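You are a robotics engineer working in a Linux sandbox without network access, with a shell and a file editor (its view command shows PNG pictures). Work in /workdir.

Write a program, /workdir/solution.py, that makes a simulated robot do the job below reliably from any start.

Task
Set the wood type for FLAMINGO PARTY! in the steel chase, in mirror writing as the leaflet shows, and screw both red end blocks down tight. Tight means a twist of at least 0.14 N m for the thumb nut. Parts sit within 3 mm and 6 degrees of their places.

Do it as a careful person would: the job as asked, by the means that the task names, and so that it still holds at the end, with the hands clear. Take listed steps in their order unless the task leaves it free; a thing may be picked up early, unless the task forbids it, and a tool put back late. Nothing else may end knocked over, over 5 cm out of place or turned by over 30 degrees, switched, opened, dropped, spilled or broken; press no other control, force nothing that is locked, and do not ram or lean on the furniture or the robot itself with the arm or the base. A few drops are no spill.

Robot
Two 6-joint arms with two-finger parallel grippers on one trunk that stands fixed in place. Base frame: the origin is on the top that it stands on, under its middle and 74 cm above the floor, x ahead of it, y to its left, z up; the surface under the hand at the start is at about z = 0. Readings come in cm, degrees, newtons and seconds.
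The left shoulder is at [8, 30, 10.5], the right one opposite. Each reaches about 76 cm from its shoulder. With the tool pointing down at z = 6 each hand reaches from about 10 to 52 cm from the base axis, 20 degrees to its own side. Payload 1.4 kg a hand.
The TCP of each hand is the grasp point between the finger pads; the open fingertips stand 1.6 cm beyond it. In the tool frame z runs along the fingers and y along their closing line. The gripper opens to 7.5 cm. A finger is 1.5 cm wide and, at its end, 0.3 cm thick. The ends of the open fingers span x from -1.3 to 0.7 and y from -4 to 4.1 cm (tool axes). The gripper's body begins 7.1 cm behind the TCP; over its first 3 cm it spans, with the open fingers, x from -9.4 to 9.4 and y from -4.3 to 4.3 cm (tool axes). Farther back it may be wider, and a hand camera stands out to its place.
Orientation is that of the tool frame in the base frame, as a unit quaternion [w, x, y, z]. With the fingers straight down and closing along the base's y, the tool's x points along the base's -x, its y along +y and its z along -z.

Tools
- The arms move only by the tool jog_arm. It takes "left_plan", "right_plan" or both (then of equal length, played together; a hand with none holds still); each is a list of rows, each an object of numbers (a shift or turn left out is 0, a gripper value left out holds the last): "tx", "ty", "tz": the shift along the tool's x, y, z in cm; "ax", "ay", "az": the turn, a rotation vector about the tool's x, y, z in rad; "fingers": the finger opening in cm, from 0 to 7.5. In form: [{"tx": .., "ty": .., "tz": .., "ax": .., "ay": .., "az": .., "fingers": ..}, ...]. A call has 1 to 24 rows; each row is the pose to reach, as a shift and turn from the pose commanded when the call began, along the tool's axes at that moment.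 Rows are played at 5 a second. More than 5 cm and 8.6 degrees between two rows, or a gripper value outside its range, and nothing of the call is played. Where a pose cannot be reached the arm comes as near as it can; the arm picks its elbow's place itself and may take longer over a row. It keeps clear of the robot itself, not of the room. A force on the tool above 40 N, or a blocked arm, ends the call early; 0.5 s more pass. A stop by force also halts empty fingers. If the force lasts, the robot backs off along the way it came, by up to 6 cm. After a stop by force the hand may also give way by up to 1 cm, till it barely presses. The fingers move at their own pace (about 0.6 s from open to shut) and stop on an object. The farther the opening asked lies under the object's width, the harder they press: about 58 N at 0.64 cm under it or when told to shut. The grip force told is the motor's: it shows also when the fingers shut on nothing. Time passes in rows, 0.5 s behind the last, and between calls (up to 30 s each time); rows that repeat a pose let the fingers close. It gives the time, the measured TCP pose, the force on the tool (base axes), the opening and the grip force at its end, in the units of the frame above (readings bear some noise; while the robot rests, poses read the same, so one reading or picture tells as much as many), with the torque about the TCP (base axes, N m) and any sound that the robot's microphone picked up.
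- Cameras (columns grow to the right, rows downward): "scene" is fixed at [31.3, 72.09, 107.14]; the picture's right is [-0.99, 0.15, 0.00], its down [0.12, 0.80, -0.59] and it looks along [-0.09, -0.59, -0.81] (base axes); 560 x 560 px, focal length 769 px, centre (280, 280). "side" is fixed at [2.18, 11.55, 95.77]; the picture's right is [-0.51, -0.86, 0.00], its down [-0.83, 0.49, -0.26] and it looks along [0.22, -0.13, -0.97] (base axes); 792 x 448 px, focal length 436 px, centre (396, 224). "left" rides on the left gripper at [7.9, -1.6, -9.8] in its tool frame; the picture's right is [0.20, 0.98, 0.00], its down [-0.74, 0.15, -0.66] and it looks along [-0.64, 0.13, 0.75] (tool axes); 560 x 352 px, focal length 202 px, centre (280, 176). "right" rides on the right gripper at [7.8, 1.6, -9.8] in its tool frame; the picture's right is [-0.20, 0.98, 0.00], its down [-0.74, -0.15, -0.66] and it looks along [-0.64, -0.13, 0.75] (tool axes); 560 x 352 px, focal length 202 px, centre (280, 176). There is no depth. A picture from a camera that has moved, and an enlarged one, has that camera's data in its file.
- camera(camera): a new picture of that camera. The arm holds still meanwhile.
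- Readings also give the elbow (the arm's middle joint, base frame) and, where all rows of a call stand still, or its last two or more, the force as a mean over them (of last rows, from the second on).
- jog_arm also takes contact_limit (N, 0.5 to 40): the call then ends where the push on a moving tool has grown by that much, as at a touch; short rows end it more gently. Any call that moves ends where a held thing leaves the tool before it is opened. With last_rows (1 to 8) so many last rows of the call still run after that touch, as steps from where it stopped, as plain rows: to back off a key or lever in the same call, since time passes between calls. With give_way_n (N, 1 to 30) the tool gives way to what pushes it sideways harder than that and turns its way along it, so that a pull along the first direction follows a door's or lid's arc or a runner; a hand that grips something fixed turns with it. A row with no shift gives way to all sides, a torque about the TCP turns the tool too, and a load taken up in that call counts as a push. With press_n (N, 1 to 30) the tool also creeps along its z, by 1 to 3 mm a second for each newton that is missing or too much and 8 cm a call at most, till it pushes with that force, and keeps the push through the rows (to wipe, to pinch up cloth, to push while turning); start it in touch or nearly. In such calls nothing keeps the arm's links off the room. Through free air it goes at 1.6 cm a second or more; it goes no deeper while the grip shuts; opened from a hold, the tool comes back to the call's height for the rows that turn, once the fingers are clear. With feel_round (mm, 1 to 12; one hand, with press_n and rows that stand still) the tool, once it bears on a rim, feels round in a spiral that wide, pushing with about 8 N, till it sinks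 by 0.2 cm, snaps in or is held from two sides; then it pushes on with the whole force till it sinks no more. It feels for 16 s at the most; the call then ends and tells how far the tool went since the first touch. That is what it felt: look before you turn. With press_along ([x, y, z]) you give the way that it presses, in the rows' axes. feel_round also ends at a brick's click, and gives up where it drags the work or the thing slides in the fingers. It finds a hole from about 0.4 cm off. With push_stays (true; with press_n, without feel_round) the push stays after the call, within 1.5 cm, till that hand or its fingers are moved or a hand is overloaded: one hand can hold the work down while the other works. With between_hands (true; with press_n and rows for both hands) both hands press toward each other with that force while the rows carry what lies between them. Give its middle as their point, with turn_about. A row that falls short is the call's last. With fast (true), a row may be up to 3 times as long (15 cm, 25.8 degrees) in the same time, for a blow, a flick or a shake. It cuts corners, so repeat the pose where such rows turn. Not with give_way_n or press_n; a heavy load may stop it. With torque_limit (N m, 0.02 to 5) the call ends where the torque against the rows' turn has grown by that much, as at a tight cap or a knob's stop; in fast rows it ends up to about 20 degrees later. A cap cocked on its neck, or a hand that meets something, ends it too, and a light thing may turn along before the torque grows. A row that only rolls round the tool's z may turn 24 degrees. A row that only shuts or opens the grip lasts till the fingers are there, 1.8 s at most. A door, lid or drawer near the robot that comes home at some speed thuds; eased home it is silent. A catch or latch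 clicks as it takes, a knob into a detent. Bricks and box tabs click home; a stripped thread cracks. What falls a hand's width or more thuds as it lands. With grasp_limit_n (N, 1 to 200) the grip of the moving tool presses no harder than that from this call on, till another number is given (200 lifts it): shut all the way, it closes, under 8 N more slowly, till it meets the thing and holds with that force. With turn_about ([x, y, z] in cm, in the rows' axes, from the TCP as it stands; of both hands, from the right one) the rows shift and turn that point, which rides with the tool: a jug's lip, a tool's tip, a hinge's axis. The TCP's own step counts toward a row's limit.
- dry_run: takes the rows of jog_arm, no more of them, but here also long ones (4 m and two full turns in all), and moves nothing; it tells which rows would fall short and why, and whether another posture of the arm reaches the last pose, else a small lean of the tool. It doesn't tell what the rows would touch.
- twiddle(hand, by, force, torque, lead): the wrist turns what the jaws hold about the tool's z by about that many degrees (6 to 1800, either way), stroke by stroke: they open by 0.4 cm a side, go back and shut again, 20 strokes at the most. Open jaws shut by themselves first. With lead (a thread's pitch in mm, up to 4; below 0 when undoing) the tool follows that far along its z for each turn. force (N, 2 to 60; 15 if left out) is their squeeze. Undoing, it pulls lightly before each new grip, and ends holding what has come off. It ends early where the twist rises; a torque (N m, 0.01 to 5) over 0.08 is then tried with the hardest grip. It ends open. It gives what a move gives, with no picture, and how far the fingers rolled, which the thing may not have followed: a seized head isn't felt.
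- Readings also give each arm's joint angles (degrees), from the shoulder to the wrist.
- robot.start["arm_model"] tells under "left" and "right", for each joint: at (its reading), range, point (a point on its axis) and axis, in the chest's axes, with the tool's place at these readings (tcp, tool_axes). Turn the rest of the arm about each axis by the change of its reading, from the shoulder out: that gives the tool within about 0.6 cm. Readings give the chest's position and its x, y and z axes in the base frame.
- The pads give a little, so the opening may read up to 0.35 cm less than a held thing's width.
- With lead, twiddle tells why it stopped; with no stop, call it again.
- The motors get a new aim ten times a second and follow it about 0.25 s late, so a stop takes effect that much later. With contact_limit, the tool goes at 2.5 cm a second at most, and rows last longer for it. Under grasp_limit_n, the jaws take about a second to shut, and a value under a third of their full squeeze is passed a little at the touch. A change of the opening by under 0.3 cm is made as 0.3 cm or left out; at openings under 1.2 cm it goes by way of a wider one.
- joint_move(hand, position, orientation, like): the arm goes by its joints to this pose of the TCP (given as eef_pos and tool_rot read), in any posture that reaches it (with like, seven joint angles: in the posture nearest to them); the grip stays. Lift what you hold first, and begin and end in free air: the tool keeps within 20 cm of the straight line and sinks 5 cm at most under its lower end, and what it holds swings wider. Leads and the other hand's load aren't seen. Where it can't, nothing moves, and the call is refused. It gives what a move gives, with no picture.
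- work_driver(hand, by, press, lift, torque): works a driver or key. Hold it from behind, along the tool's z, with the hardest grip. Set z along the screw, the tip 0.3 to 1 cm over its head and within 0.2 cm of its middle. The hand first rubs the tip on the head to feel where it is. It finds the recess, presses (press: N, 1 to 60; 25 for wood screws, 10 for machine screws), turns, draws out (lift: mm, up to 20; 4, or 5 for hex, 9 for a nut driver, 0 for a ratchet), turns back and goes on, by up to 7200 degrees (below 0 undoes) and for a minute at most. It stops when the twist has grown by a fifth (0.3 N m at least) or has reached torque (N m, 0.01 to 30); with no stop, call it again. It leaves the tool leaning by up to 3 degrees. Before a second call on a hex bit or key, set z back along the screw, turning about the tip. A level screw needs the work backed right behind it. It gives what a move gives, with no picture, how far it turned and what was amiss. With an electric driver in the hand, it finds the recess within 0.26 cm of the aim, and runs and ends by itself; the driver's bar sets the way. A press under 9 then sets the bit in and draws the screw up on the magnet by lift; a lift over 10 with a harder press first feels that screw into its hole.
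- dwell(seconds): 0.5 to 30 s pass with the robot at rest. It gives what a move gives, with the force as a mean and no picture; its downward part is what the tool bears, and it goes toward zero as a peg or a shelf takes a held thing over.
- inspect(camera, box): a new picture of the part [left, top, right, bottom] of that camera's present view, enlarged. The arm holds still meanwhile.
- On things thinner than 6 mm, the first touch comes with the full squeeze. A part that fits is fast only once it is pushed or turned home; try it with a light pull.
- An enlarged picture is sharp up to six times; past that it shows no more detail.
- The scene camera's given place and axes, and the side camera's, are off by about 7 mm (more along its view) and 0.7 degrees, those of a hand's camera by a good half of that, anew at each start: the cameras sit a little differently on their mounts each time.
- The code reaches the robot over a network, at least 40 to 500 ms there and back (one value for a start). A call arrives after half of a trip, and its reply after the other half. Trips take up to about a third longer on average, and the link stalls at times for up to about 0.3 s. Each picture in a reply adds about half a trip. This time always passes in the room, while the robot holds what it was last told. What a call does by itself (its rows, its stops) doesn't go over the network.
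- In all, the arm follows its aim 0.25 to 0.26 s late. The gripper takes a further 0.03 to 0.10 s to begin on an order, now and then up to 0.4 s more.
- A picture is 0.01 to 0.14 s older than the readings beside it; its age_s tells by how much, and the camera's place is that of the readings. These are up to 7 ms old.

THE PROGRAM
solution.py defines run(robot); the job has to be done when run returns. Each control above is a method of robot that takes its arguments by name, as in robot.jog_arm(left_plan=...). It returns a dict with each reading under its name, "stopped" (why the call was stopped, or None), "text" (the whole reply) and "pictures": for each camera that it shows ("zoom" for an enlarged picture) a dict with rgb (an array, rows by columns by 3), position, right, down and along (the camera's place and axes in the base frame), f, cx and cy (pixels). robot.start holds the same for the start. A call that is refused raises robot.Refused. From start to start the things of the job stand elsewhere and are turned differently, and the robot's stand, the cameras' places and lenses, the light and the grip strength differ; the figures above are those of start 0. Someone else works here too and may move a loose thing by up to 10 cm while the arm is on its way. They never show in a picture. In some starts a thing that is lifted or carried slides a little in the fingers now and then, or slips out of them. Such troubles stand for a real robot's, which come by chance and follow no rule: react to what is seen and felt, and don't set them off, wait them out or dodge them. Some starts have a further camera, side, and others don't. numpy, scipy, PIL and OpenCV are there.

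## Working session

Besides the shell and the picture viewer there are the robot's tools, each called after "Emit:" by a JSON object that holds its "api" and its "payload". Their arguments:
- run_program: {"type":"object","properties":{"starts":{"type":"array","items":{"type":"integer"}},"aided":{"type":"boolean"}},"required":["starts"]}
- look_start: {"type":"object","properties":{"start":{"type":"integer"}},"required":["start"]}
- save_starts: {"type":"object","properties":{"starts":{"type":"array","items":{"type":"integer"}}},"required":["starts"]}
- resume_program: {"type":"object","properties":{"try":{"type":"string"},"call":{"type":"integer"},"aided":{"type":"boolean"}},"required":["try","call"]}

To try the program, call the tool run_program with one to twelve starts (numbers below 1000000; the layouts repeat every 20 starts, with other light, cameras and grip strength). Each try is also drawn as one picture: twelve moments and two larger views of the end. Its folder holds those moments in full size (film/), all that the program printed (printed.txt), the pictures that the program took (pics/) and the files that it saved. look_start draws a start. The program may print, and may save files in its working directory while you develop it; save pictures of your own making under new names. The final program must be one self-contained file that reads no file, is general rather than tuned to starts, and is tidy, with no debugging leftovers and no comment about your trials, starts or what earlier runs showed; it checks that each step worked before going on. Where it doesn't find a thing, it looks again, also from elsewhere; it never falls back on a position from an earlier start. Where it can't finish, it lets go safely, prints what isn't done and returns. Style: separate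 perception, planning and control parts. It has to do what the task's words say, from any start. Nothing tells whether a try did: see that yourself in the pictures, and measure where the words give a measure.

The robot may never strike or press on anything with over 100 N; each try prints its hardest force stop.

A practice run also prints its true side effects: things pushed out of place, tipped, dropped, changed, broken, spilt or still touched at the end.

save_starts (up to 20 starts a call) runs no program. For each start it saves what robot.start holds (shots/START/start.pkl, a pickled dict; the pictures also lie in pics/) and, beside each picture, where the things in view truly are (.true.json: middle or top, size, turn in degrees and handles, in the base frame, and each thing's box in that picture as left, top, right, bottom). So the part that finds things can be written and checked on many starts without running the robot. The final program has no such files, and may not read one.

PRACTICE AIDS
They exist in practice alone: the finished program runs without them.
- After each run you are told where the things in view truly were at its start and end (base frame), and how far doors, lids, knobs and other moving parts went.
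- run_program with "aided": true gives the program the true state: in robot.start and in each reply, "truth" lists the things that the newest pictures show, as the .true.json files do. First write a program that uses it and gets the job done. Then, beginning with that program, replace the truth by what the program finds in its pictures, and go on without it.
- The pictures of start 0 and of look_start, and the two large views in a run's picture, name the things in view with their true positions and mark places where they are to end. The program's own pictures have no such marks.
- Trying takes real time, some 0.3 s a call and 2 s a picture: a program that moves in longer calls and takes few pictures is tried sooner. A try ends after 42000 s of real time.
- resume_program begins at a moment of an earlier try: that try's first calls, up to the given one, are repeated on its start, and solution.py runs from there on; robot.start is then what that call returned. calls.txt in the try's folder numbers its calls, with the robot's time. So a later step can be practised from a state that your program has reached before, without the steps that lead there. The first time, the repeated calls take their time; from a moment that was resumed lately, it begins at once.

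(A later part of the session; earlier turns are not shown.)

Emit:
{"api": "run_program", "payload": {"starts": [4,6,8,9]}}

```text
start 4: the program ran to its end; ended at 487 s after 634 calls; force stops 0; side effects: none; picture: runs/017_start4/film.png
truly, at the start (base frame, cm): type chase middle [26.8, -4.4, 1.7], turned -90.0 degrees; letter block middle [22.2, -26.7, 1.8], turned -90.0 degrees; letter block middle [29.2, -21.1, 1.8], turned -90.0 degrees; letter block middle [36.4, 17.5, 1.8], turned -90.0 degrees; letter block middle [29.2, -26.7, 1.8], turned -90.0 degrees; letter block middle [36.4, 11.9, 1.8], turned -90.0 degrees; letter block middle [29.2, -32.3, 1.8], turned -90.0 degrees; letter block middle [36.2, -26.7, 1.8], turned -90.0 degrees; letter block middle [29.4, 17.5, 1.8], turned -90.0 degrees; flamingo block middle [29.4, 23.1, 1.8], turned -90.0 degrees; letter block middle [22.4, 11.9, 1.8], turned -90.0 degrees; letter block middle [12.6, -36.8, 1.2], turned 124.0 degrees; letter block middle [29.4, 11.9, 1.8], turned -90.0 degrees; letter block middle [22.2, -21.1, 1.8], turned -90.0 degrees; letter block middle [22.4, 23.1, 1.8], turned -90.0 degrees; exclamation block middle [36.2, -21.1, 1.8], turned -90.0 degrees
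truly, at the end (base frame, cm): type chase middle [26.7, -4.4, 1.7], turned -90.0 degrees; letter block middle [29.4, -13.1, 2.2], turned -90.0 degrees; letter block middle [29.4, -11.5, 2.2], turned -90.0 degrees; letter block middle [29.4, -9.7, 2.2], turned -90.0 degrees; letter block middle [29.4, -7.7, 2.2], turned -90.0 degrees; letter block middle [29.5, -6.0, 2.2], turned -90.0 degrees; letter block middle [29.5, -4.5, 2.2], turned 89.0 degrees; letter block middle [29.5, -2.7, 2.2], turned -90.0 degrees; letter block middle [29.5, -0.7, 2.2], turned -90.0 degrees; flamingo block middle [24.0, -12.8, 2.2], turned -90.0 degrees; letter block middle [24.0, -10.9, 2.2], turned -90.0 degrees; letter block middle [12.6, -36.8, 1.2], turned 124.0 degrees; letter block middle [29.3, 11.9, 1.8], turned -90.0 degrees; letter block middle [22.2, -21.1, 1.8], turned -90.0 degrees; letter block middle [22.4, 23.1, 1.8], turned -90.0 degrees; exclamation block middle [36.2, -21.1, 1.8], turned -90.0 degrees
Stopped: no hand can take the A.
Not in place or not tight: A, R, T, Y, !, balloon, end block, end block, thumb nut, thumb nut
calls 634 t 486.5 cpu 83

start 6: the program ran to its end; ended at 101 s after 78 calls; force stops 0; side effects: none; picture: runs/017_start6/film.png
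truly, at the start (base frame, cm): type chase middle [31.2, -4.3, 1.7], turned -90.0 degrees; letter block middle [26.7, -26.6, 1.8], turned -90.0 degrees; letter block middle [33.3, -19.9, 1.8], turned -99.0 degrees; letter block middle [40.7, 17.6, 1.8], turned -90.0 degrees; letter block middle [33.7, -26.6, 1.8], turned -90.0 degrees; letter block middle [48.0, 6.3, 1.8], turned 163.0 degrees; letter block middle [33.7, -32.2, 1.8], turned -90.0 degrees; letter block middle [40.7, -26.6, 1.8], turned -90.0 degrees; letter block middle [33.7, 17.6, 1.8], turned -90.0 degrees; flamingo block middle [33.7, 23.2, 1.8], turned -90.0 degrees; letter block middle [26.7, 12.0, 1.8], turned -90.0 degrees; letter block middle [25.9, -38.8, 1.5], turned 174.0 degrees; letter block middle [33.7, 12.0, 1.8], turned -90.0 degrees; letter block middle [26.7, -21.0, 1.8], turned -90.0 degrees; letter block middle [26.7, 23.2, 1.8], turned -90.0 degrees; exclamation block middle [40.7, -21.0, 1.8], turned -90.0 degrees
truly, at the end (base frame, cm): type chase middle [31.2, -4.3, 1.7], turned -90.0 degrees; letter block middle [33.9, -15.9, 1.4], turned 52.0 degrees; letter block middle [33.3, -20.3, 1.8], turned -89.0 degrees; letter block middle [40.7, 17.6, 1.8], turned -90.0 degrees; letter block middle [33.7, -26.6, 1.8], turned -90.0 degrees; letter block middle [48.0, 6.3, 1.8], turned 163.0 degrees; letter block middle [33.7, -32.2, 1.8], turned -90.0 degrees; letter block middle [40.7, -26.6, 1.8], turned -90.0 degrees; letter block middle [33.7, 17.6, 1.8], turned -90.0 degrees; flamingo block middle [33.7, 23.2, 1.8], turned -90.0 degrees; letter block middle [26.7, 12.0, 1.8], turned -90.0 degrees; letter block middle [25.9, -38.8, 1.5], turned 174.0 degrees; letter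 block middle [33.7, 12.0, 1.8], turned -90.0 degrees; letter block middle [26.7, -21.0, 1.8], turned -90.0 degrees; letter block middle [26.7, 23.2, 1.8], turned -90.0 degrees; exclamation block middle [40.7, -21.0, 1.8], turned -90.0 degrees
Stopped: there is no place to put the F down.
Not in place or not tight: F, L, A, M, I, N, G, O, flamingo, P, A, R, T, Y, !, balloon, end block, end block, thumb nut, thumb nut
calls 78 t 100.9 cpu 37

start 8: the program ran to its end; ended at 485 s after 482 calls; force stops 0; side effects: none; picture: runs/017_start8/film.png
truly, at the start (base frame, cm): type chase middle [31.2, -4.3, 1.7], turned -90.0 degrees; letter block middle [26.7, -26.6, 1.8], turned -90.0 degrees; letter block middle [33.7, -21.0, 1.8], turned -90.0 degrees; letter block middle [40.7, 17.6, 1.8], turned -90.0 degrees; letter block middle [33.7, -26.6, 1.8], turned -90.0 degrees; letter block middle [40.7, 12.0, 1.8], turned -90.0 degrees; letter block middle [33.7, -32.2, 1.8], turned -90.0 degrees; letter block middle [40.7, -26.6, 1.8], turned -90.0 degrees; letter block middle [33.7, 17.6, 1.8], turned -90.0 degrees; flamingo block middle [33.7, 23.2, 1.8], turned -90.0 degrees; letter block middle [26.7, 12.0, 1.8], turned -90.0 degrees; letter block middle [19.9, -35.6, 1.4], turned -90.0 degrees; letter block middle [33.7, 12.0, 1.8], turned -90.0 degrees; letter block middle [26.7, -21.0, 1.8], turned -90.0 degrees; letter block middle [26.7, 23.2, 1.8], turned -90.0 degrees; exclamation block middle [40.7, -21.0, 1.8], turned -90.0 degrees
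truly, at the end (base frame, cm): type chase middle [31.1, -4.3, 1.7], turned -90.0 degrees; letter block middle [33.8, -12.9, 2.2], turned -90.0 degrees; letter block middle [33.8, -11.4, 2.2], turned -90.0 degrees; letter block middle [33.8, -9.6, 2.2], turned -90.0 degrees; letter block middle [33.8, -7.6, 2.2], turned -90.0 degrees; letter block middle [33.8, -5.9, 2.2], turned -90.0 degrees; letter block middle [33.8, -4.4, 2.2], turned 90.0 degrees; letter block middle [33.8, -2.6, 2.2], turned -90.0 degrees; letter block middle [33.8, -0.6, 2.2], turned -90.0 degrees; flamingo block middle [28.4, -12.7, 2.2], turned -90.0 degrees; letter block middle [28.4, -10.8, 2.2], turned -91.0 degrees; letter block middle [19.8, -35.6, 1.4], turned -90.0 degrees; letter block middle [33.7, 12.0, 1.8], turned -90.0 degrees; letter block middle [26.7, -21.0, 1.8], turned -90.0 degrees; letter block middle [26.7, 23.2, 1.8], turned -90.0 degrees; exclamation block middle [40.7, -21.0, 1.8], turned -90.0 degrees
Stopped: the right arm was stopped: right hand out of reach, approached as far as the arm can.
Not in place or not tight: A, R, T, Y, !, balloon, end block, end block, thumb nut, thumb nut
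calls 482 t 485.0 cpu 61

start 9: the program ran to its end; ended at 520 s after 344 calls; force stops 0; side effects: none; picture: runs/017_start9/film.png
truly, at the start (base frame, cm): type chase middle [31.2, -4.3, 1.7], turned -90.0 degrees; letter block middle [26.7, -26.6, 1.8], turned -90.0 degrees; letter block middle [33.7, -21.0, 1.8], turned -90.0 degrees; letter block middle [40.7, 17.6, 1.8], turned -90.0 degrees; letter block middle [33.7, -26.6, 1.8], turned -90.0 degrees; letter block middle [40.7, 12.0, 1.8], turned -90.0 degrees; letter block middle [33.7, -32.2, 1.8], turned -90.0 degrees; letter block middle [40.7, -26.6, 1.8], turned -90.0 degrees; letter block middle [33.7, 17.6, 1.8], turned -90.0 degrees; flamingo block middle [33.7, 23.2, 1.8], turned -90.0 degrees; letter block middle [26.7, 12.0, 1.8], turned -90.0 degrees; letter block middle [16.7, -33.9, 1.2], turned -78.0 degrees; letter block middle [33.7, 12.0, 1.8], turned -90.0 degrees; letter block middle [26.7, -21.0, 1.8], turned -90.0 degrees; letter block middle [26.7, 23.2, 1.8], turned -90.0 degrees; exclamation block middle [40.7, -21.0, 1.8], turned -90.0 degrees
truly, at the end (base frame, cm): type chase middle [31.1, -4.3, 1.7], turned -90.0 degrees; letter block middle [33.8, -12.9, 2.2], turned -90.0 degrees; letter block middle [33.8, -11.4, 2.2], turned -90.0 degrees; letter block middle [33.8, -9.6, 2.2], turned -90.0 degrees; letter block middle [33.8, -7.6, 2.2], turned -90.0 degrees; letter block middle [33.9, -5.9, 2.2], turned -90.0 degrees; letter block middle [33.8, -4.4, 2.2], turned 90.0 degrees; letter block middle [33.8, -2.6, 2.2], turned -90.0 degrees; letter block middle [33.9, -0.6, 2.2], turned -90.0 degrees; flamingo block middle [36.7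, 18.8, 1.6], turned 178.0 degrees; letter block middle [26.7, 12.0, 1.8], turned -90.0 degrees; letter block middle [16.7, -33.9, 1.2], turned -78.0 degrees; letter block middle [33.7, 12.0, 1.8], turned -90.0 degrees; letter block middle [26.7, -21.0, 1.8], turned -90.0 degrees; letter block middle [26.7, 23.2, 1.8], turned -90.0 degrees; exclamation block middle [40.7, -21.0, 1.8], turned -90.0 degrees
Stopped: there is no place to put the flamingo down.
Not in place or not tight: flamingo, P, A, R, T, Y, !, balloon, end block, end block, thumb nut, thumb nut
calls 344 t 519.6 cpu 89
```

```bash
cd /workdir/dev; ls; wc -l src/*; python summ.py 017 | cut -c1-220 | head -120
```

```text
base0.py
blocks.pkl
build.sh
cal.pkl
e0.py
e1.py
e2.py
e3.py
e4.py
ed.py
fake.py
glyphs.pkl
harness.py
lib.py
mont.py
replay.py
slides.py
src
src_bak1
src_bak2
summ.py
t1.py
t10.py
t11.py
t12.py
t13.py
t14.py
t15.py
t16.py
t17.py
t18.py
t19.py
t2.py
t20.py
t21.py
t22.py
t23.py
t24.py
t25.py
t26.py
t27.py
t28.py
t29.py
t3.py
t30.py
t31.py
t32.py
t4.py
t5.py
t6.py
t7.py
t8.py
t9.py
tr.sh
txt.py
views.pkl
vis0.py
   392 src/p0.py
   620 src/p1.py
   157 src/p2.py
   291 src/p3.py
   275 src/p4.py
   111 src/p5.py
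   338 src/p6.py
  2184 total
017_start4 f [F] f #65 ("L isn't where it was") [L] f [A,M,I,N,G,O,fl,P] f @ @ #318 ('no hand can take A') @ #339 ('no hand can take A') @ #360 ('no hand can take A') @ #381 ('no hand can take A') @ #402 ('no hand can ta

017_start6 #55  jog_arm stopped in row 7 (right hand): the held thing left the tool; the commanded pose is now the  #55 ('right arm was stopped: stopped in row 7 (right hand): held thing left tool; f @ f #70 ("F doesn't 

017_start8 f f [F,L,A,M,I] #180 ("N doesn't go into its place as it is held") #189 aside #202 ("N doesn't go into its place as it is held") #215 aside [N,G,O] f [fl,P] #347  jog_arm None {'right hand out of reach, approa

017_start9 f f f f [F,L,A,M,I] #185  jog_arm stopped in row 9 (right hand): the held thing left the tool; the commanded pose is now the  #185 ('right arm was stopped: stopped in row 9 (right hand): held thing left tool; 
```

```bash
cd /workdir/dev; cat src/p0.py src/p1.py
```

```text
"""Sets FLAMINGO PARTY! in mirror writing in the steel chase and locks both rows up.

Lengths are in cm, angles in degrees unless a name says otherwise, and a pose is a 4x4 matrix.
The world frame is that of the cutting mat (origin in the middle of its top, axes as the robot's),
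because the mat's grid tells each camera exactly where it is.

Parts of this file: geometry, the things of the job, perception, arm models, planning, control
and the job itself.
"""
from contextlib import suppress
from dataclasses import dataclass, field, replace
from functools import cached_property
from itertools import islice

import cv2
import numpy as np
from scipy.spatial.transform import Rotation

# ======================================================================================
# Geometry
# ======================================================================================

X, Y, Z = np.eye(3)


def frame(rotation=None, position=(0, 0, 0)):
    pose = np.eye(4)
    if rotation is not None:
        pose[:3, :3] = rotation
    pose[:3, 3] = position
    return pose


def shift(x=0.0, y=0.0, z=0.0):
    return frame(position=(x, y, z))


def exp6(step):
    """The pose for a shift (cm) followed in the list by a rotation vector (rad)."""
    return frame(Rotation.from_rotvec(step[3:]).as_matrix(), step[:3])


def log6(pose):
    return np.r_[pose[:3, 3], Rotation.from_matrix(pose[:3, :3]).as_rotvec()]


def turn(axis, degrees, about=(0, 0, 0)):
    rotation = Rotation.from_rotvec(np.radians(degrees) * np.asarray(axis, float)).as_matrix()
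    return frame(rotation, about - rotation @ about)


def flat(x, y, z=0.0, yaw=0.0):
    return shift(x, y, z) @ turn(Z, yaw)


def inv(pose):
    return frame(pose[:3, :3].T, -pose[:3, :3].T @ pose[:3, 3])


def apply(pose, points):
    return np.asarray(points, float) @ pose[:3, :3].T + pose[:3, 3]


def skew(v):
    return np.array([[0, -v[2], v[1]], [v[2], 0, -v[0]], [-v[1], v[0], 0]])


def adjoint(pose):
    rotation = pose[:3, :3]
    return np.block([[rotation, skew(pose[:3, 3]) @ rotation], [np.zeros((3, 3)), rotation]])


def yaw_of(pose):
    return np.degrees(np.arctan2(pose[1, 0] - pose[0, 1], pose[0, 0] + pose[1, 1]))


def tilt_of(pose):
    return np.degrees(np.arccos(np.clip(pose[2, 2], -1, 1)))


def angle_between(a, b):
    return np.degrees(np.linalg.norm(log6(inv(a) @ b)[3:]))


def distance(a, b):
    return np.linalg.norm(a[:3, 3] - b[:3, 3])


def wrap(degrees):
    return (degrees + 180) % 360 - 180


def unit(v):
    return v / np.maximum(np.linalg.norm(v, axis=-1, keepdims=True), 1e-9)


def ramp(value, zero, one):
    return np.clip((value - zero) / (one - zero), 0, 1)


def nearest_face(pose):
    """The quarter turn that lays a box on the face that is lowest in this pose."""
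    quarters = [turn(X, 90 * k) for k in range(4)] + [turn(Y, 90), turn(Y, -90)]
    return max(quarters, key=lambda quarter: pose[2, :3] @ quarter[2, :3])


def spread(cm, degrees):
    """Six standard deviations of a pose; each argument is one number or three."""
    return np.r_[np.broadcast_to(cm, 3), np.radians(np.broadcast_to(degrees, 3))]


# ======================================================================================
# The things of the job
# ======================================================================================

MAT_HALF = np.array([15.0, 33.0])
MAT_THICKNESS = 0.6
GRID_PITCH = 2
WORK_AREA = np.array([[-27.0, -52.0], [16.8, 37.0]])   # mat and table, short of leaflet and tray

CHASE_HALF = np.array([5.0, 10.37])
CHASE_TOP = 1.27
CHASE_FLOOR = 0.42
ROW_X = (2.7, -2.7)
ROW_START = -9.41
STUD_Y, STUD_TOP = 8.31, 2.28

TYPE_LENGTH, TYPE_BODY, TYPE_HEIGHT = 2.6, 2.0, 2.29
END_PLATE, END_HEIGHT, END_FRONT, END_STEP, END_BACK = 0.9, 1.9, -3.4, -2.1, 1.1
NUT_RADIUS, NUT_HEIGHT = 0.95, 1.0
NUT_START = 1.83        # how low a nut sinks on its stud before the thread takes it

# The rows as the leaflet shows them from above, the far one first, each from its closed end on.
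ROWS = (('F', 'L', 'A', 'M', 'I', 'N', 'G', 'O'),
        ('flamingo', 'P', 'A', 'R', 'T', 'Y', '!', 'balloon'))

# Width of each block, and the outlines of its raised face in 0.1 mm (x: up the letter, y: left).
TYPE_FACES = {
    'F': (1.58, '104,-62 104,62 72,62 72,-30 5,-30 5,59 -27,59 -27,-30 -104,-30 -104,-62'),
    'L': (1.60, '104,-63 104,-30 -71,-30 -71,62 -104,62 -104,-63'),
    'A': (2.00, '104,20 -104,81 -104,50 -51,34 -51,-34 -104,-50 -104,-81 104,-20'
                ' | 68,0 -18,-24 -18,24'),
    'M': (2.07, '104,86 -104,86 -104,56 60,56 -104,12 -104,-12 60,-56 -104,-56 -104,-86 104,-86'
                ' 104,-41 -50,0 104,41'),
    'I': (1.21, '104,17 -104,17 -104,-17 104,-17'),
    'N': (1.81, '104,74 -104,74 -104,33 55,-42 -104,-42 -104,-74 104,-74 104,-32 -55,43 104,43'),
    'G': (1.99, '104,25 92,54 70,72 56,76 45,46 62,34 73,14 70,-20 51,-40 32,-46 -21,-47 -51,-36'
                ' -67,-19 -72,-4 -71,25 -56,51 -25,51 -25,11 6,11 6,82 -64,83 -88,58 -97,38'
                ' -102,9 -101,-16 -91,-41 -68,-64 -44,-74 -10,-80 20,-80 53,-74 77,-60 99,-30'
                ' 104,-10'),
    'O': (2.02, '104,12 94,43 74,65 40,79 0,84 -40,79 -74,65 -94,43 -104,12 -104,-12 -94,-43'
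                ' -74,-65 -40,-79 0,-84 40,-79 74,-65 94,-43 104,-12'
                ' | 73,10 63,30 44,44 16,51 -16,51 -44,44 -63,30 -73,10 -73,-10 -63,-30 -44,-44'
                ' -16,-51 16,-51 44,-44 63,-30 73,-10'),
    'P': (1.73, '96,43 79,61 55,70 26,71 -3,63 -16,52 -29,29 -30,-36 -104,-36 -104,-69 104,-69'
                ' 104,16 | 66,26 71,12 71,-36 4,-36 3,11 11,26 25,35 53,34'),
    'R': (1.90, '92,50 79,62 63,69 26,69 0,58 -11,46 -17,33 -104,76 -104,40 -25,-1 -25,-45'
                ' -104,-45 -104,-78 104,-78 104,13 101,33'
                ' | 64,29 72,11 71,-45 9,-45 9,11 14,24 23,31 45,36'),
    'T': (1.79, '104,72 71,72 71,17 -104,17 -104,-17 71,-17 71,-72 104,-72'),
    'Y': (1.89, '104,77 -16,17 -104,17 -104,-17 -16,-17 104,-77 104,-42 20,0 104,42'),
    '!': (1.21, '-66,15 -104,15 -104,-15 -66,-15 | 104,15 -40,12 -40,-12 104,-15'),
    'flamingo': (2.05, '109,41 101,60 90,67 77,65 86,54 81,35 66,35 44,50 23,52 8,42 -9,35 -28,12'
                       ' -109,12 -109,1 -31,1 -31,-7 -109,-9 -109,-22 -31,-22 -18,-46 -19,-67'
                       ' 4,-53 16,-42 30,-11 32,8 28,32 40,31 52,22 67,16 101,17 109,26'),
    'balloon': (1.66, '114,-9 113,11 102,32 81,47 58,53 30,50 15,44 -1,31 -13,9 -35,16 -55,13'
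                      ' -77,-5 -94,-3 -106,7 -112,6 -106,-3 -86,-14 -73,-11 -47,9 -36,9 -14,-1'
                      ' -6,-24 6,-38 16,-45 40,-53 65,-52 86,-44 104,-29'),
}
SAME_UPSIDE_DOWN = ('I', 'N', 'O')


@dataclass(eq=False)
class Prism:
    outlines: list
    bottom: float
    top: float
    is_mark: bool = False   # a raised face or a hole, as against the body

    @cached_property
    def corners(self):
        """All corners of the bottom, and those of the top."""
        plan = np.vstack(self.outlines)
        return np.array([np.c_[plan, np.full(len(plan), z)] for z in (self.bottom, self.top)])

    @cached_property
    def spans(self):
        """Which of the corners belong to each outline."""
        ends = np.cumsum([len(outline) for outline in self.outlines])
        return [slice(end - len(outline), end) for end, outline in zip(ends, self.outlines)]


@dataclass(eq=False)
class Shape:
    """A kind of part. Its frame lies in its underside, with x across the row."""
    name: str
    body: str               # colour classes
    mark: str
    prisms: list

    @cached_property
    def corners(self):
        return np.vstack([corners for prism in self.prisms for corners in prism.corners])

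    @cached_property
    def low(self):
        return self.corners.min(0)

    @cached_property
    def high(self):
        return self.corners.max(0)

    @cached_property
    def middle(self):
        return (self.low + self.high) / 2

    @cached_property
    def radius(self):
        return np.linalg.norm(self.high - self.low) / 2

    @property
    def width(self):
        return self.high[1] - self.low[1]

    @cached_property
    def when_seated(self):
        """What shows of it in a row: the walls hide its foot, and a stud fills its hole."""
        sunk = 0 if self is NUT else CHASE_TOP - CHASE_FLOOR
        return replace(self, prisms=[replace(prism, bottom=max(prism.bottom, sunk))
                                     for prism in self.prisms if prism.top > prism.bottom])

    @cached_property
    def edges(self):
        """Points along all edges, and the edges' directions there."""
        lines = []
        for prism in self.prisms:
            for corners in prism.corners[:1 + (prism.top > prism.bottom)]:
                for span in prism.spans:
                    lines += zip(corners[span], np.roll(corners[span], 1, 0))
            if prism.corners.shape[1] == 4 and not prism.is_mark:
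                lines += zip(*prism.corners)
        return along_lines(lines, 0.12)


def along_lines(lines, step):
    points, directions = [], []
    for a, b in lines:
        count = max(1, round(np.linalg.norm(b - a) / step))
        points.append(a + np.outer((np.arange(count) + 0.5) / count, b - a))
        directions.append(np.tile(unit(b - a), (count, 1)))
    return np.vstack(points), np.vstack(directions)


def rectangle(half_x, y0, y1):
    return np.array([[-half_x, y0], [half_x, y0], [half_x, y1], [-half_x, y1]])


def circle(radius, corners=32):
    angles = np.arange(corners) * 2 * np.pi / corners
    return radius * np.c_[np.cos(angles), np.sin(angles)]


def type_block(name, width, face):
    outlines = [np.array([pair.split(',') for pair in text.split()], float) / 100
                for text in face.split('|')]
    return Shape(name, 'wood', 'ink', [
        Prism([rectangle(TYPE_LENGTH / 2, -width / 2, width / 2)], 0, TYPE_BODY),
        Prism(outlines, TYPE_BODY, TYPE_HEIGHT, is_mark=True)])


TYPE = {name: type_block(name, *face) for name, face in TYPE_FACES.items()}
END_BLOCK = Shape('end block', 'red', 'hole', [
    Prism([rectangle(TYPE_LENGTH / 2, END_STEP, END_BACK)], 0, END_PLATE),
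    Prism([circle(0.35, 20)], END_PLATE, END_PLATE, is_mark=True),
    Prism([rectangle(TYPE_LENGTH / 2, END_FRONT, END_STEP)], 0, END_HEIGHT)])
NUT = Shape('thumb nut', 'brass', 'hole', [Prism([circle(NUT_RADIUS)], 0, NUT_HEIGHT)])
STUD = Shape('stud', 'brass', 'brass', [Prism([circle(0.33, 8)], 0, STUD_TOP - CHASE_FLOOR)])
SHAPES_BY_COLOUR = {'wood': list(TYPE.values()), 'red': [END_BLOCK], 'brass': [NUT]}
LOOKALIKES = (TYPE['I'], TYPE['!'])
GOOD_FIT = 0.72
SEATED_FIT = {'wood': 0.55, 'red': 0.3, 'brass': 0.5}   # lower, as a seated part is partly hidden


@dataclass(eq=False)
class Part:
    shape: Shape
    pose: np.ndarray
    quality: float = 1.0    # how well the picture bore it out, up to 1
    evidence: float = 0.0   # area of the picture that it explains (cm2)
    certain: bool = True    # whether it was seen well enough to rule other kinds out

    @property
    def centre(self):
        return apply(self.pose, self.shape.middle)

    @property
    def is_upright(self):
        return tilt_of(self.pose) < 45

    def may_be(self, shape):
        alike = shape in LOOKALIKES and self.shape in LOOKALIKES if self.is_upright else shape.body == self.shape.body
        return self.quality > GOOD_FIT and (self.shape is shape or alike and not self.certain)


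@dataclass
class Bench:
    """What is known to lie where."""
    chase: np.ndarray = None
    loose: list = field(default_factory=list)
    seated: list = field(default_factory=list)    # (shape, pose in the chase's frame)

    def fixed(self):
        """The studs and the seated parts."""
        studs = [(STUD, shift(x, STUD_Y, CHASE_FLOOR)) for x in ROW_X if self.chase is not None]
        return [Part(shape, self.chase @ pose) for shape, pose in studs + self.seated]

    def parts(self):
        return self.loose + self.fixed()

    def wanted(self, shape):
        """How many parts of this kind are still outside the chase."""
        stock = 2 if shape in (END_BLOCK, NUT) else sum(row.count(shape.name) for row in ROWS)
        return stock - sum(kind is shape for kind, _ in self.seated)

    def of_kind(self, shape):
        return [part for part in self.loose if part.may_be(shape)]

    def missing(self, colour, point):
        """The kinds of that colour that aren't all accounted for, leaving what is at a point aside."""
        known = [part.shape for part in self.loose
                 if part.quality > GOOD_FIT and np.linalg.norm(part.centre[:2] - point[:2]) > 1.5]
        return [shape for shape in SHAPES_BY_COLOUR[colour] if known.count(shape) < self.wanted(shape)]

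    def is_doubtful(self, part):
        twins = sum(other.shape is part.shape for other in self.loose)
        return not part.certain or twins > self.wanted(part.shape)

    def note(self, part):
        """Takes in a part that was seen, in place of what was thought to be there."""
        self.loose = [old for old in self.loose if np.linalg.norm(old.centre - part.centre) > 1.1]
        self.loose.append(part)

    def forget(self, part):
        self.loose = [other for other in self.loose if other is not part]

    def book(self, shape, place):
        """Counts a part as seated at that place in the chase."""
        centre = apply(self.chase @ place, shape.middle)
        self.loose = [part for part in self.loose if np.linalg.norm(part.centre - centre) > 2]
        self.seated.append((shape, place))

    def row_end(self, x):
        """Where the type of the row at that x ends, in the chase's frame."""
        ends = [pose[1, 3] + shape.width / 2 for shape, pose in self.seated
                if abs(pose[0, 3] - x) < 1 and shape.body == 'wood']
        return ends[-1] if ends else ROW_START

    def beside_chase(self, point):
        """How far a point lies outside the chase's outline."""
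        if self.chase is None:
            return np.inf
        return (np.abs(apply(inv(self.chase), point)[:2]) - CHASE_HALF).max()

    def floor(self, points):
        """The height of table, mat or chase under each point."""
        heights = np.where((np.abs(points[..., :2]) > MAT_HALF).any(-1), -MAT_THICKNESS, 0.0)
        if self.chase is None:
            return heights
        local = np.abs(apply(inv(self.chase), points))
        in_row = (np.abs(local[..., 0] - ROW_X[0]) < 1.45) & (local[..., 1] < -ROW_START + 0.1)
        on_chase = (local[..., :2] < CHASE_HALF).all(-1)
        return np.where(on_chase, np.where(in_row, CHASE_FLOOR, CHASE_TOP), heights)

    def rest(self, shape, point, attitude):
        """The pose of a part that rests at a point, and how far the truth may differ from it."""
        centred = shift(point[0], point[1]) @ attitude @ shift(*-shape.middle)
        corners = apply(centred, shape.corners)
        floors = self.floor(corners)
        lifts = floors - corners[:, 2]
        upward = np.abs(attitude[2, :3]) > 0.7
        level = np.abs(attitude[2, :3]).max() > 0.9999
< truncated lines 382-730 >
    -1 where it should lie ahead of it and 0 where it doesn't matter.
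    """
    offsets = np.arange(-reach - 3, reach + 3.01, 0.5)
    probes = pixels[:, None] + normals[:, None] * offsets[:, None]
    likeness = sum(sample(view.colours[name], probes) * sign[:, None] for name, sign in sides.items())
    change = (likeness[:, :-12] + likeness[:, 2:-10] - likeness[:, 10:-2] - likeness[:, 12:]) / 2
    rgb = sample(view.smooth, probes)
    slope = np.linalg.norm(rgb[:, 2:] - rgb[:, :-2], axis=2)
    offsets = offsets[6:-6]
    fitness = np.clip(change, 0, 1) * np.sqrt(slope[:, 5:-5]) * np.exp(-(offsets / reach) ** 2 / 2)
    rows, at = np.arange(len(pixels)), np.argmax(fitness, 1)
    found = change[rows, at] > 0.3
    at = at + np.argmax([slope[rows, at + 5 + k] for k in range(-2, 3)], 0) - 2
    fine = peak_offset(*(slope[rows, at + 5 + k] for k in (-1, 0, 1)))
    return 0.5 * (at + fine) - reach, found & view.inside(pixels, 3)


def improve_pose(view, pose, points, normals, targets, sigma, guess, freedom):
    """Gauss-Newton steps that bring edge points onto their targets, held back by a guess."""
    prior = np.diag(1 / freedom ** 2)
    for _ in range(3):
        misses = targets - (view.project(apply(pose, points)) * normals).sum(1)
        pull = view.pull(pose, points, normals)
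        weighted = pull.T * robust_weights(misses, sigma) / 8   # neighbouring points err alike
        pose = pose @ exp6(np.linalg.solve(weighted @ pull + prior,
                                           weighted @ misses + prior @ log6(inv(pose) @ guess)))
    return pose, misses


def fit_chase(view, guess, slack=0.5, need_end=False):
    """The chase's pose by the outer edges of its top, or None where they don't fit."""
    pose, freedom = guess, spread((slack, slack / 2, 1e-3), (1e-2, 1e-2, 3 * slack))
    first = np.ceil(slack * view.focal / view.pose[2, 3] + 1)
    for reach in (first, max(3, first // 2), 2, 2):
        pixels, normals = view.across(apply(pose, CHASE_POINTS), CHASE_DIRECTIONS @ pose[:3, :3].T)
        sides = {'steel': np.full(len(pixels), 0.3), 'green': np.full(len(pixels), -0.3)}
        offsets, found = find_edges(view, pixels, normals, sides, reach)
        targets = (pixels * normals).sum(1) + offsets
        pose, misses = improve_pose(view, pose, CHASE_POINTS[found], normals[found], targets[found],
                                    reach / 6, guess, freedom)
    on_side = np.abs(CHASE_DIRECTIONS[found][np.abs(misses) < 0.7, 1]) > 0.5
    return pose if on_side.sum() >= 25 and (~on_side).sum() >= 20 * need_end else None


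def find_chase(view):
    """Looks for the chase all over the mat; both of its ends have to be in the picture."""
    steel = view.colours['steel'] - view.colours['green']
    plan = view.from_above(steel, CHASE_TOP, -MAT_HALF, MAT_HALF, PLAN_STEP)
    rough, cover = find_rectangle(plan, -MAT_HALF, CHASE_HALF, range(-40, 41, 2))
    return fit_chase(view, rough, 1.0, need_end=True) if cover > 0.4 else None


def judge(view, shape, pose):
    """The part at that pose, with how well the picture agrees."""
    scale = 40
    patch = Patch(view, shape, apply(pose, shape.middle), 1.3 * shape.radius + 0.2, scale)
    cover = patch.coverage(shape, pose)
    (body, mark), (body_area, mark_area) = (cover * patch.votes).sum((0, 1)), cover.sum((0, 1))
    quality = min((body + mark) / (body_area + mark_area + 1), (mark + 20) / (mark_area + 20) + 0.4)
    return Part(shape, pose, quality, (body + mark) / scale ** 2)


def fit_part(view, shape, guess, freedom, slack=0.3, usable=slice(None)):
    """Moves a part from a guess till its edges, or the usable ones, lie on those in the picture."""
    pose, (all_points, directions) = guess, (column[usable] for column in shape.edges)
    first = max(3, np.ceil(slack * view.scale(apply(guess, shape.middle))))
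    for reach in (first, max(3, first // 1.5), max(3, first // 3), 3, 2):
        drawn = view.draw(shape, pose)
        pixels, normals = view.across(apply(pose, all_points), directions @ pose[:3, :3].T)
        behind, ahead = (drawn[tuple(np.int32((pixels + k * normals + 0.5).clip(0, view.size - 1)).T[::-1])]
                         for k in (-1.6, 1.6))
        visible = behind != ahead
        if visible.sum() < 12:
            break
        points, pixels, normals = all_points[visible], pixels[visible], normals[visible]
        sides = {name: 1.0 * (behind[visible] == label) - (ahead[visible] == label)
                 for name, label in ((shape.body, BODY), (shape.mark, MARK))}
        offsets, found = find_edges(view, pixels, normals, sides, reach)
        targets = (pixels * normals).sum(1) + offsets
        pose, _ = improve_pose(view, pose, points[found], normals[found], targets[found],
                               reach / 4, guess, freedom)
    return judge(view, shape, pose)


def shortlist(view, point, candidates, slack, count):
    """The best of many (shape, pose) guesses near a point, each slid to its best place."""
    scale = 12
    radius = max(shape.radius for shape, _ in candidates)
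    patch = Patch(view, candidates[0][0], point, 1.15 * radius + slack, scale)
    margin = round(slack * scale)
    ranked = []
    for shape, pose in candidates:
        stencil = patch.coverage(shape, pose)[margin:-margin, margin:-margin]
        _, score, _, at = cv2.minMaxLoc(cv2.matchTemplate(patch.votes, stencil, cv2.TM_CCORR))
        ranked.append((score, shape, pose, (np.array(at) - margin) * patch.FINE))
    ranked.sort(key=lambda entry: -entry[0])
    chosen = []
    for _, shape, pose, slide in ranked:
        if not any(shape is s and angle_between(pose, p) < 18 for s, p in chosen):
            middle = apply(pose, shape.middle)
            moved = patch.camera.on_plane(patch.camera.project(middle) + slide, middle[2])
            chosen.append((shape, shift(*(moved - middle)) @ pose))
        if len(chosen) == count:
            break
    return chosen


def recognise(view, bench, colour, point):
    """The loose part of that colour near a point, by trying every kind in every direction."""
    excess = np.abs(point[:2]) - MAT_HALF
    outward = np.eye(3)[np.argmax(excess)] * np.sign(point)
    candidates = []
    for shape in SHAPES_BY_COLOUR[colour]:
        for tilt in (0, 20) if -0.8 < excess.max() < 2 else (0,):
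            for yaw in range(0, 1 if shape is NUT else 360, 15):
                attitude = turn(np.cross(Z, outward), tilt) @ turn(Z, yaw)
                candidates.append((shape, bench.rest(shape, point, attitude)[0]))
    fits = [fit_loose(view, bench, *entry) for entry in shortlist(view, point, candidates, 1.2, 6)]
    part = confirm(view, best_of(fits))
    missing = bench.missing(colour, point)
    if part.quality < GOOD_FIT + 0.1 and 0 < len(missing) <= 3:
        return best_of([part, recognise_fallen(view, bench, missing, point)])
    return part


def recognise_fallen(view, bench, shapes, point):
    """A part of one of these kinds in any attitude, also where it lies on the chase or its type."""
    on_ray = [view.on_plane(view.project(point), z) for z in (1.0, 2.0, 3.7)]
    middles = [on_ray[0]] if bench.beside_chase(on_ray[1]) > 1 else [on_ray[1]]
    if any(np.linalg.norm(part.centre[:2] - on_ray[2][:2]) < 2 for part in bench.fixed()):
        middles.append(on_ray[2])
    fits = []
    for middle in middles:
        candidates = [(shape, shift(*middle) @ attitude @ shift(*-shape.middle))
                      for shape in shapes for attitude in ALL_ATTITUDES]
        fits += [fit_fallen(view, bench, *entry) for entry in shortlist(view, middle, candidates, 1.2, 10)]
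    fits += [fit_fallen(view, bench, part.shape, part.pose) for part in sorted(fits, key=merit)[-4:]]
    return best_of(fits)


def fit_fallen(view, bench, shape, pose):
    """Fits a part that may lean on anything. On the chase, some of it is likely to be hidden."""
    part = fit_part(view, shape, pose, spread(0.7, 15), 0.45)
    pose = part.pose
    if shape is NUT:
        axis = pose[:3, 2] * np.sign(pose[2, 2])
        level = unit(np.cross(Z + 1e-3 * X, axis))
        pose = frame(np.c_[level, np.cross(axis, level), axis], part.centre) @ shift(*-shape.middle)
    if bench.beside_chase(part.centre) < 0.5:
        return Part(shape, pose, min(part.quality + 0.15, 0.9), part.evidence, certain=False)
    lying = bench.fallen(shape, pose)
    middle = view.on_plane(view.project(part.centre), lying.centre[2])
    resting = fit_loose(view, bench, shape, shift(*(middle - lying.centre)) @ lying.pose)
    return replace(resting if resting.quality > part.quality - 0.06 else replace(part, pose=pose), certain=False)


def fit_loose(view, bench, shape, pose):
    """Fits a loose part, given that it rests on something."""
    return fit_part(view, shape, *bench.rest(shape, apply(pose, shape.middle), frame(pose[:3, :3])))


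def confirm(view, part):
    """Says how certain a part's kind is, and tells I from ! by the gap over the dot."""
    certain = part.quality > GOOD_FIT + 0.06 and view.elevation(part.centre) > 33
    if part.shape not in LOOKALIKES:
        return replace(part, certain=certain)
    patch = Patch(view, part.shape, part.centre, 2.2, 50)
    bar = patch.coverage(TYPE['I'], part.pose)
    woodiness = []
    for pose in (part.pose, part.pose @ turn(Z, 180)):
        gap = np.uint8(patch.coverage(TYPE['!'], pose)[..., 0] - bar[..., 0] > 0.9)
        core = cv2.erode(gap, np.ones((5, 5))) > 0
        if core.sum() < 15:
            return replace(part, certain=False)
        woodiness.append((patch.votes[core].mean(0) @ (0.5, -0.5), pose))
    most, pose = max(woodiness, key=lambda entry: entry[0])
    return replace(part, shape=TYPE['!' if most > 0 else 'I'], pose=pose,
                   certain=certain and abs(most) > 0.4)


def identify(view, bench, part):
    """A second, closer opinion on a known part: its kind, its way round and its exact pose."""
    middle, colour = part.centre, part.shape.body
    if not part.is_upright or bench.beside_chase(middle) < 0.5:
        return best_of([fit_fallen(view, bench, part.shape, part.pose), recognise(view, bench, colour, middle)])
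    attitudes = [frame(part.pose[:3, :3]) @ turn(Z, yaw) for yaw in (0, 180)[:1 + (colour == 'wood')]]
    candidates = [(shape, bench.rest(shape, middle, attitude)[0])
                  for shape in SHAPES_BY_COLOUR[colour] for attitude in attitudes]
    fits = [fit_loose(view, bench, *entry) for entry in shortlist(view, middle, candidates, 0.9, 4)]
    found = confirm(view, best_of(fits))
    if found.quality > GOOD_FIT + 0.1 and part.may_be(found.shape):
        return found
    return best_of([found, recognise(view, bench, colour, middle)])


def fit_held(view, tool, shape, hold):
    """A part between the fingers. It can only have slid along the pads or swung between them."""
    closing, along = np.abs(hold[1:3, :3]) > 0.7
    sideways = apply(hold, shape.edges[0])[:, 1] * np.sign(apply(inv(tool), view.pose[:3, 3])[1])
    off_pads = sideways < sideways.max() - 0.25     # the finger on the camera's side hides a strip
    freedom = spread(np.where(closing, 0.1, np.where(along, 0.08, 0.2)), np.where(closing, 4, 1))
    part = fit_part(view, shape, tool @ hold, freedom, usable=off_pads)
    if part.quality > 0.62 and distance(part.pose, tool @ hold) < 0.4:
        return part
    swings = [(shape, tool @ turn(Y, angle, Z * 1.2) @ hold) for angle in range(-48, 49, 8)]
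    freedom = spread(np.where(closing, 0.06, 0.6), np.where(closing, 12, 1.5))
    fits = [fit_part(view, shape, pose, freedom)
            for _, pose in shortlist(view, apply(tool @ hold, shape.middle), swings, 1.0, 3)]
    return max([part] + fits, key=lambda fit: merit(fit) * np.exp(-angle_between(fit.pose, tool @ hold) / 90))


def fit_seated(view, shape, pose):
    """A part in the chase: type may stand off along its row, a part on a stud may stand high."""
    play = (0.15, 0.5, 0.1) if shape.body == 'wood' else (0.07, 0.07, 0.6)
    part = fit_part(view, shape.when_seated, pose, spread(play, 3), 0.5)
    if shape.body == 'wood':    # its neighbours hide its body: only the face counts
        part = judge(view, replace(shape, prisms=shape.prisms[1:]), part.pose)
    return replace(part, shape=shape)


def merit(part):
    return part.evidence * abs(part.quality)


def best_of(parts):
    return max(parts, key=merit)


def is_gone(view, part):
    """True where the picture shows mostly bare mat or table in a part's place."""
    covered = view.draw(part.shape, part.pose) > 0
    return (view.colours['green'] + view.colours['steel'])[covered].mean() > 0.4


def explained(view, colour, parts):
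    """The pixels that those of these parts take up which have that colour."""
    mask = np.zeros(view.size[::-1], np.uint8)
    for part in parts:
        if part.shape.body == colour and view.shows(part.centre, -part.shape.radius):
            mask |= view.draw(part.shape, part.pose)
    return cv2.dilate(mask, np.ones((3, 3))) > 0


def is_new(view, part, known):
    """False where a part that was made out is mostly just one of the known ones again."""
    covered = view.draw(part.shape, part.pose) > 0
    return explained(view, part.shape.body, known)[covered].sum() < 0.6 * covered.sum()


def spots(view, colour, known):
    """Places in the work area where a colour shows that the known parts don't explain."""
    image = view.colours[colour].copy()
    if colour == 'wood':
        image += view.colours['ink'] * ramp(cv2.blur(image, (7, 7)), 0.15, 0.4)
    image[explained(view, colour, known)] = 0
    step, height = 0.25, 0.7 if colour == 'brass' else 1.2
    plan = view.from_above(image, height, WORK_AREA[0] - 2, WORK_AREA[1] + 2, step)
    plan = cv2.GaussianBlur(plan, (0, 0), 0.8 / step)
    peaks = np.argwhere((plan == cv2.dilate(plan, np.ones((9, 9)))) & (plan > 0.27))
    points = np.c_[WORK_AREA[0] - 2 + step * peaks, np.full(len(peaks), height)]
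    within = ((points[:, :2] > WORK_AREA[0]) & (points[:, :2] < WORK_AREA[1])).all(1)
    return points[within][np.argsort(-plan[tuple(peaks[within].T)])]


def find_fingertip(view, expected):
    """The pixel of a fingertip's outermost corner, which points to the top of the picture."""
    scale = view.focal / 13
    dark = cv2.morphologyEx(np.uint8(view.colours['ink'] > 0.5), cv2.MORPH_OPEN, np.ones((3, 3)))
    _, pieces = cv2.connectedComponents(dark)
    rows, columns = np.indices(dark.shape)
    near = np.hypot(columns - expected[0], rows - expected[1]) < 1.8 * scale
    fingers = np.intersect1d(pieces[near], pieces[-1])
    finger = near & np.isin(pieces, fingers[fingers > 0])
    if not finger.any():
        return None
    top = rows[finger].min()
    slices = [columns[finger & (rows == round(top + cm * scale))] for cm in (0.12, 0.4)]
    if not (0.12 < len(slices[0]) / scale < 0.55 and 0.3 < len(slices[1]) / scale < 0.95):
        return None
    return np.array([slices[0].mean(), top - 0.5])
```

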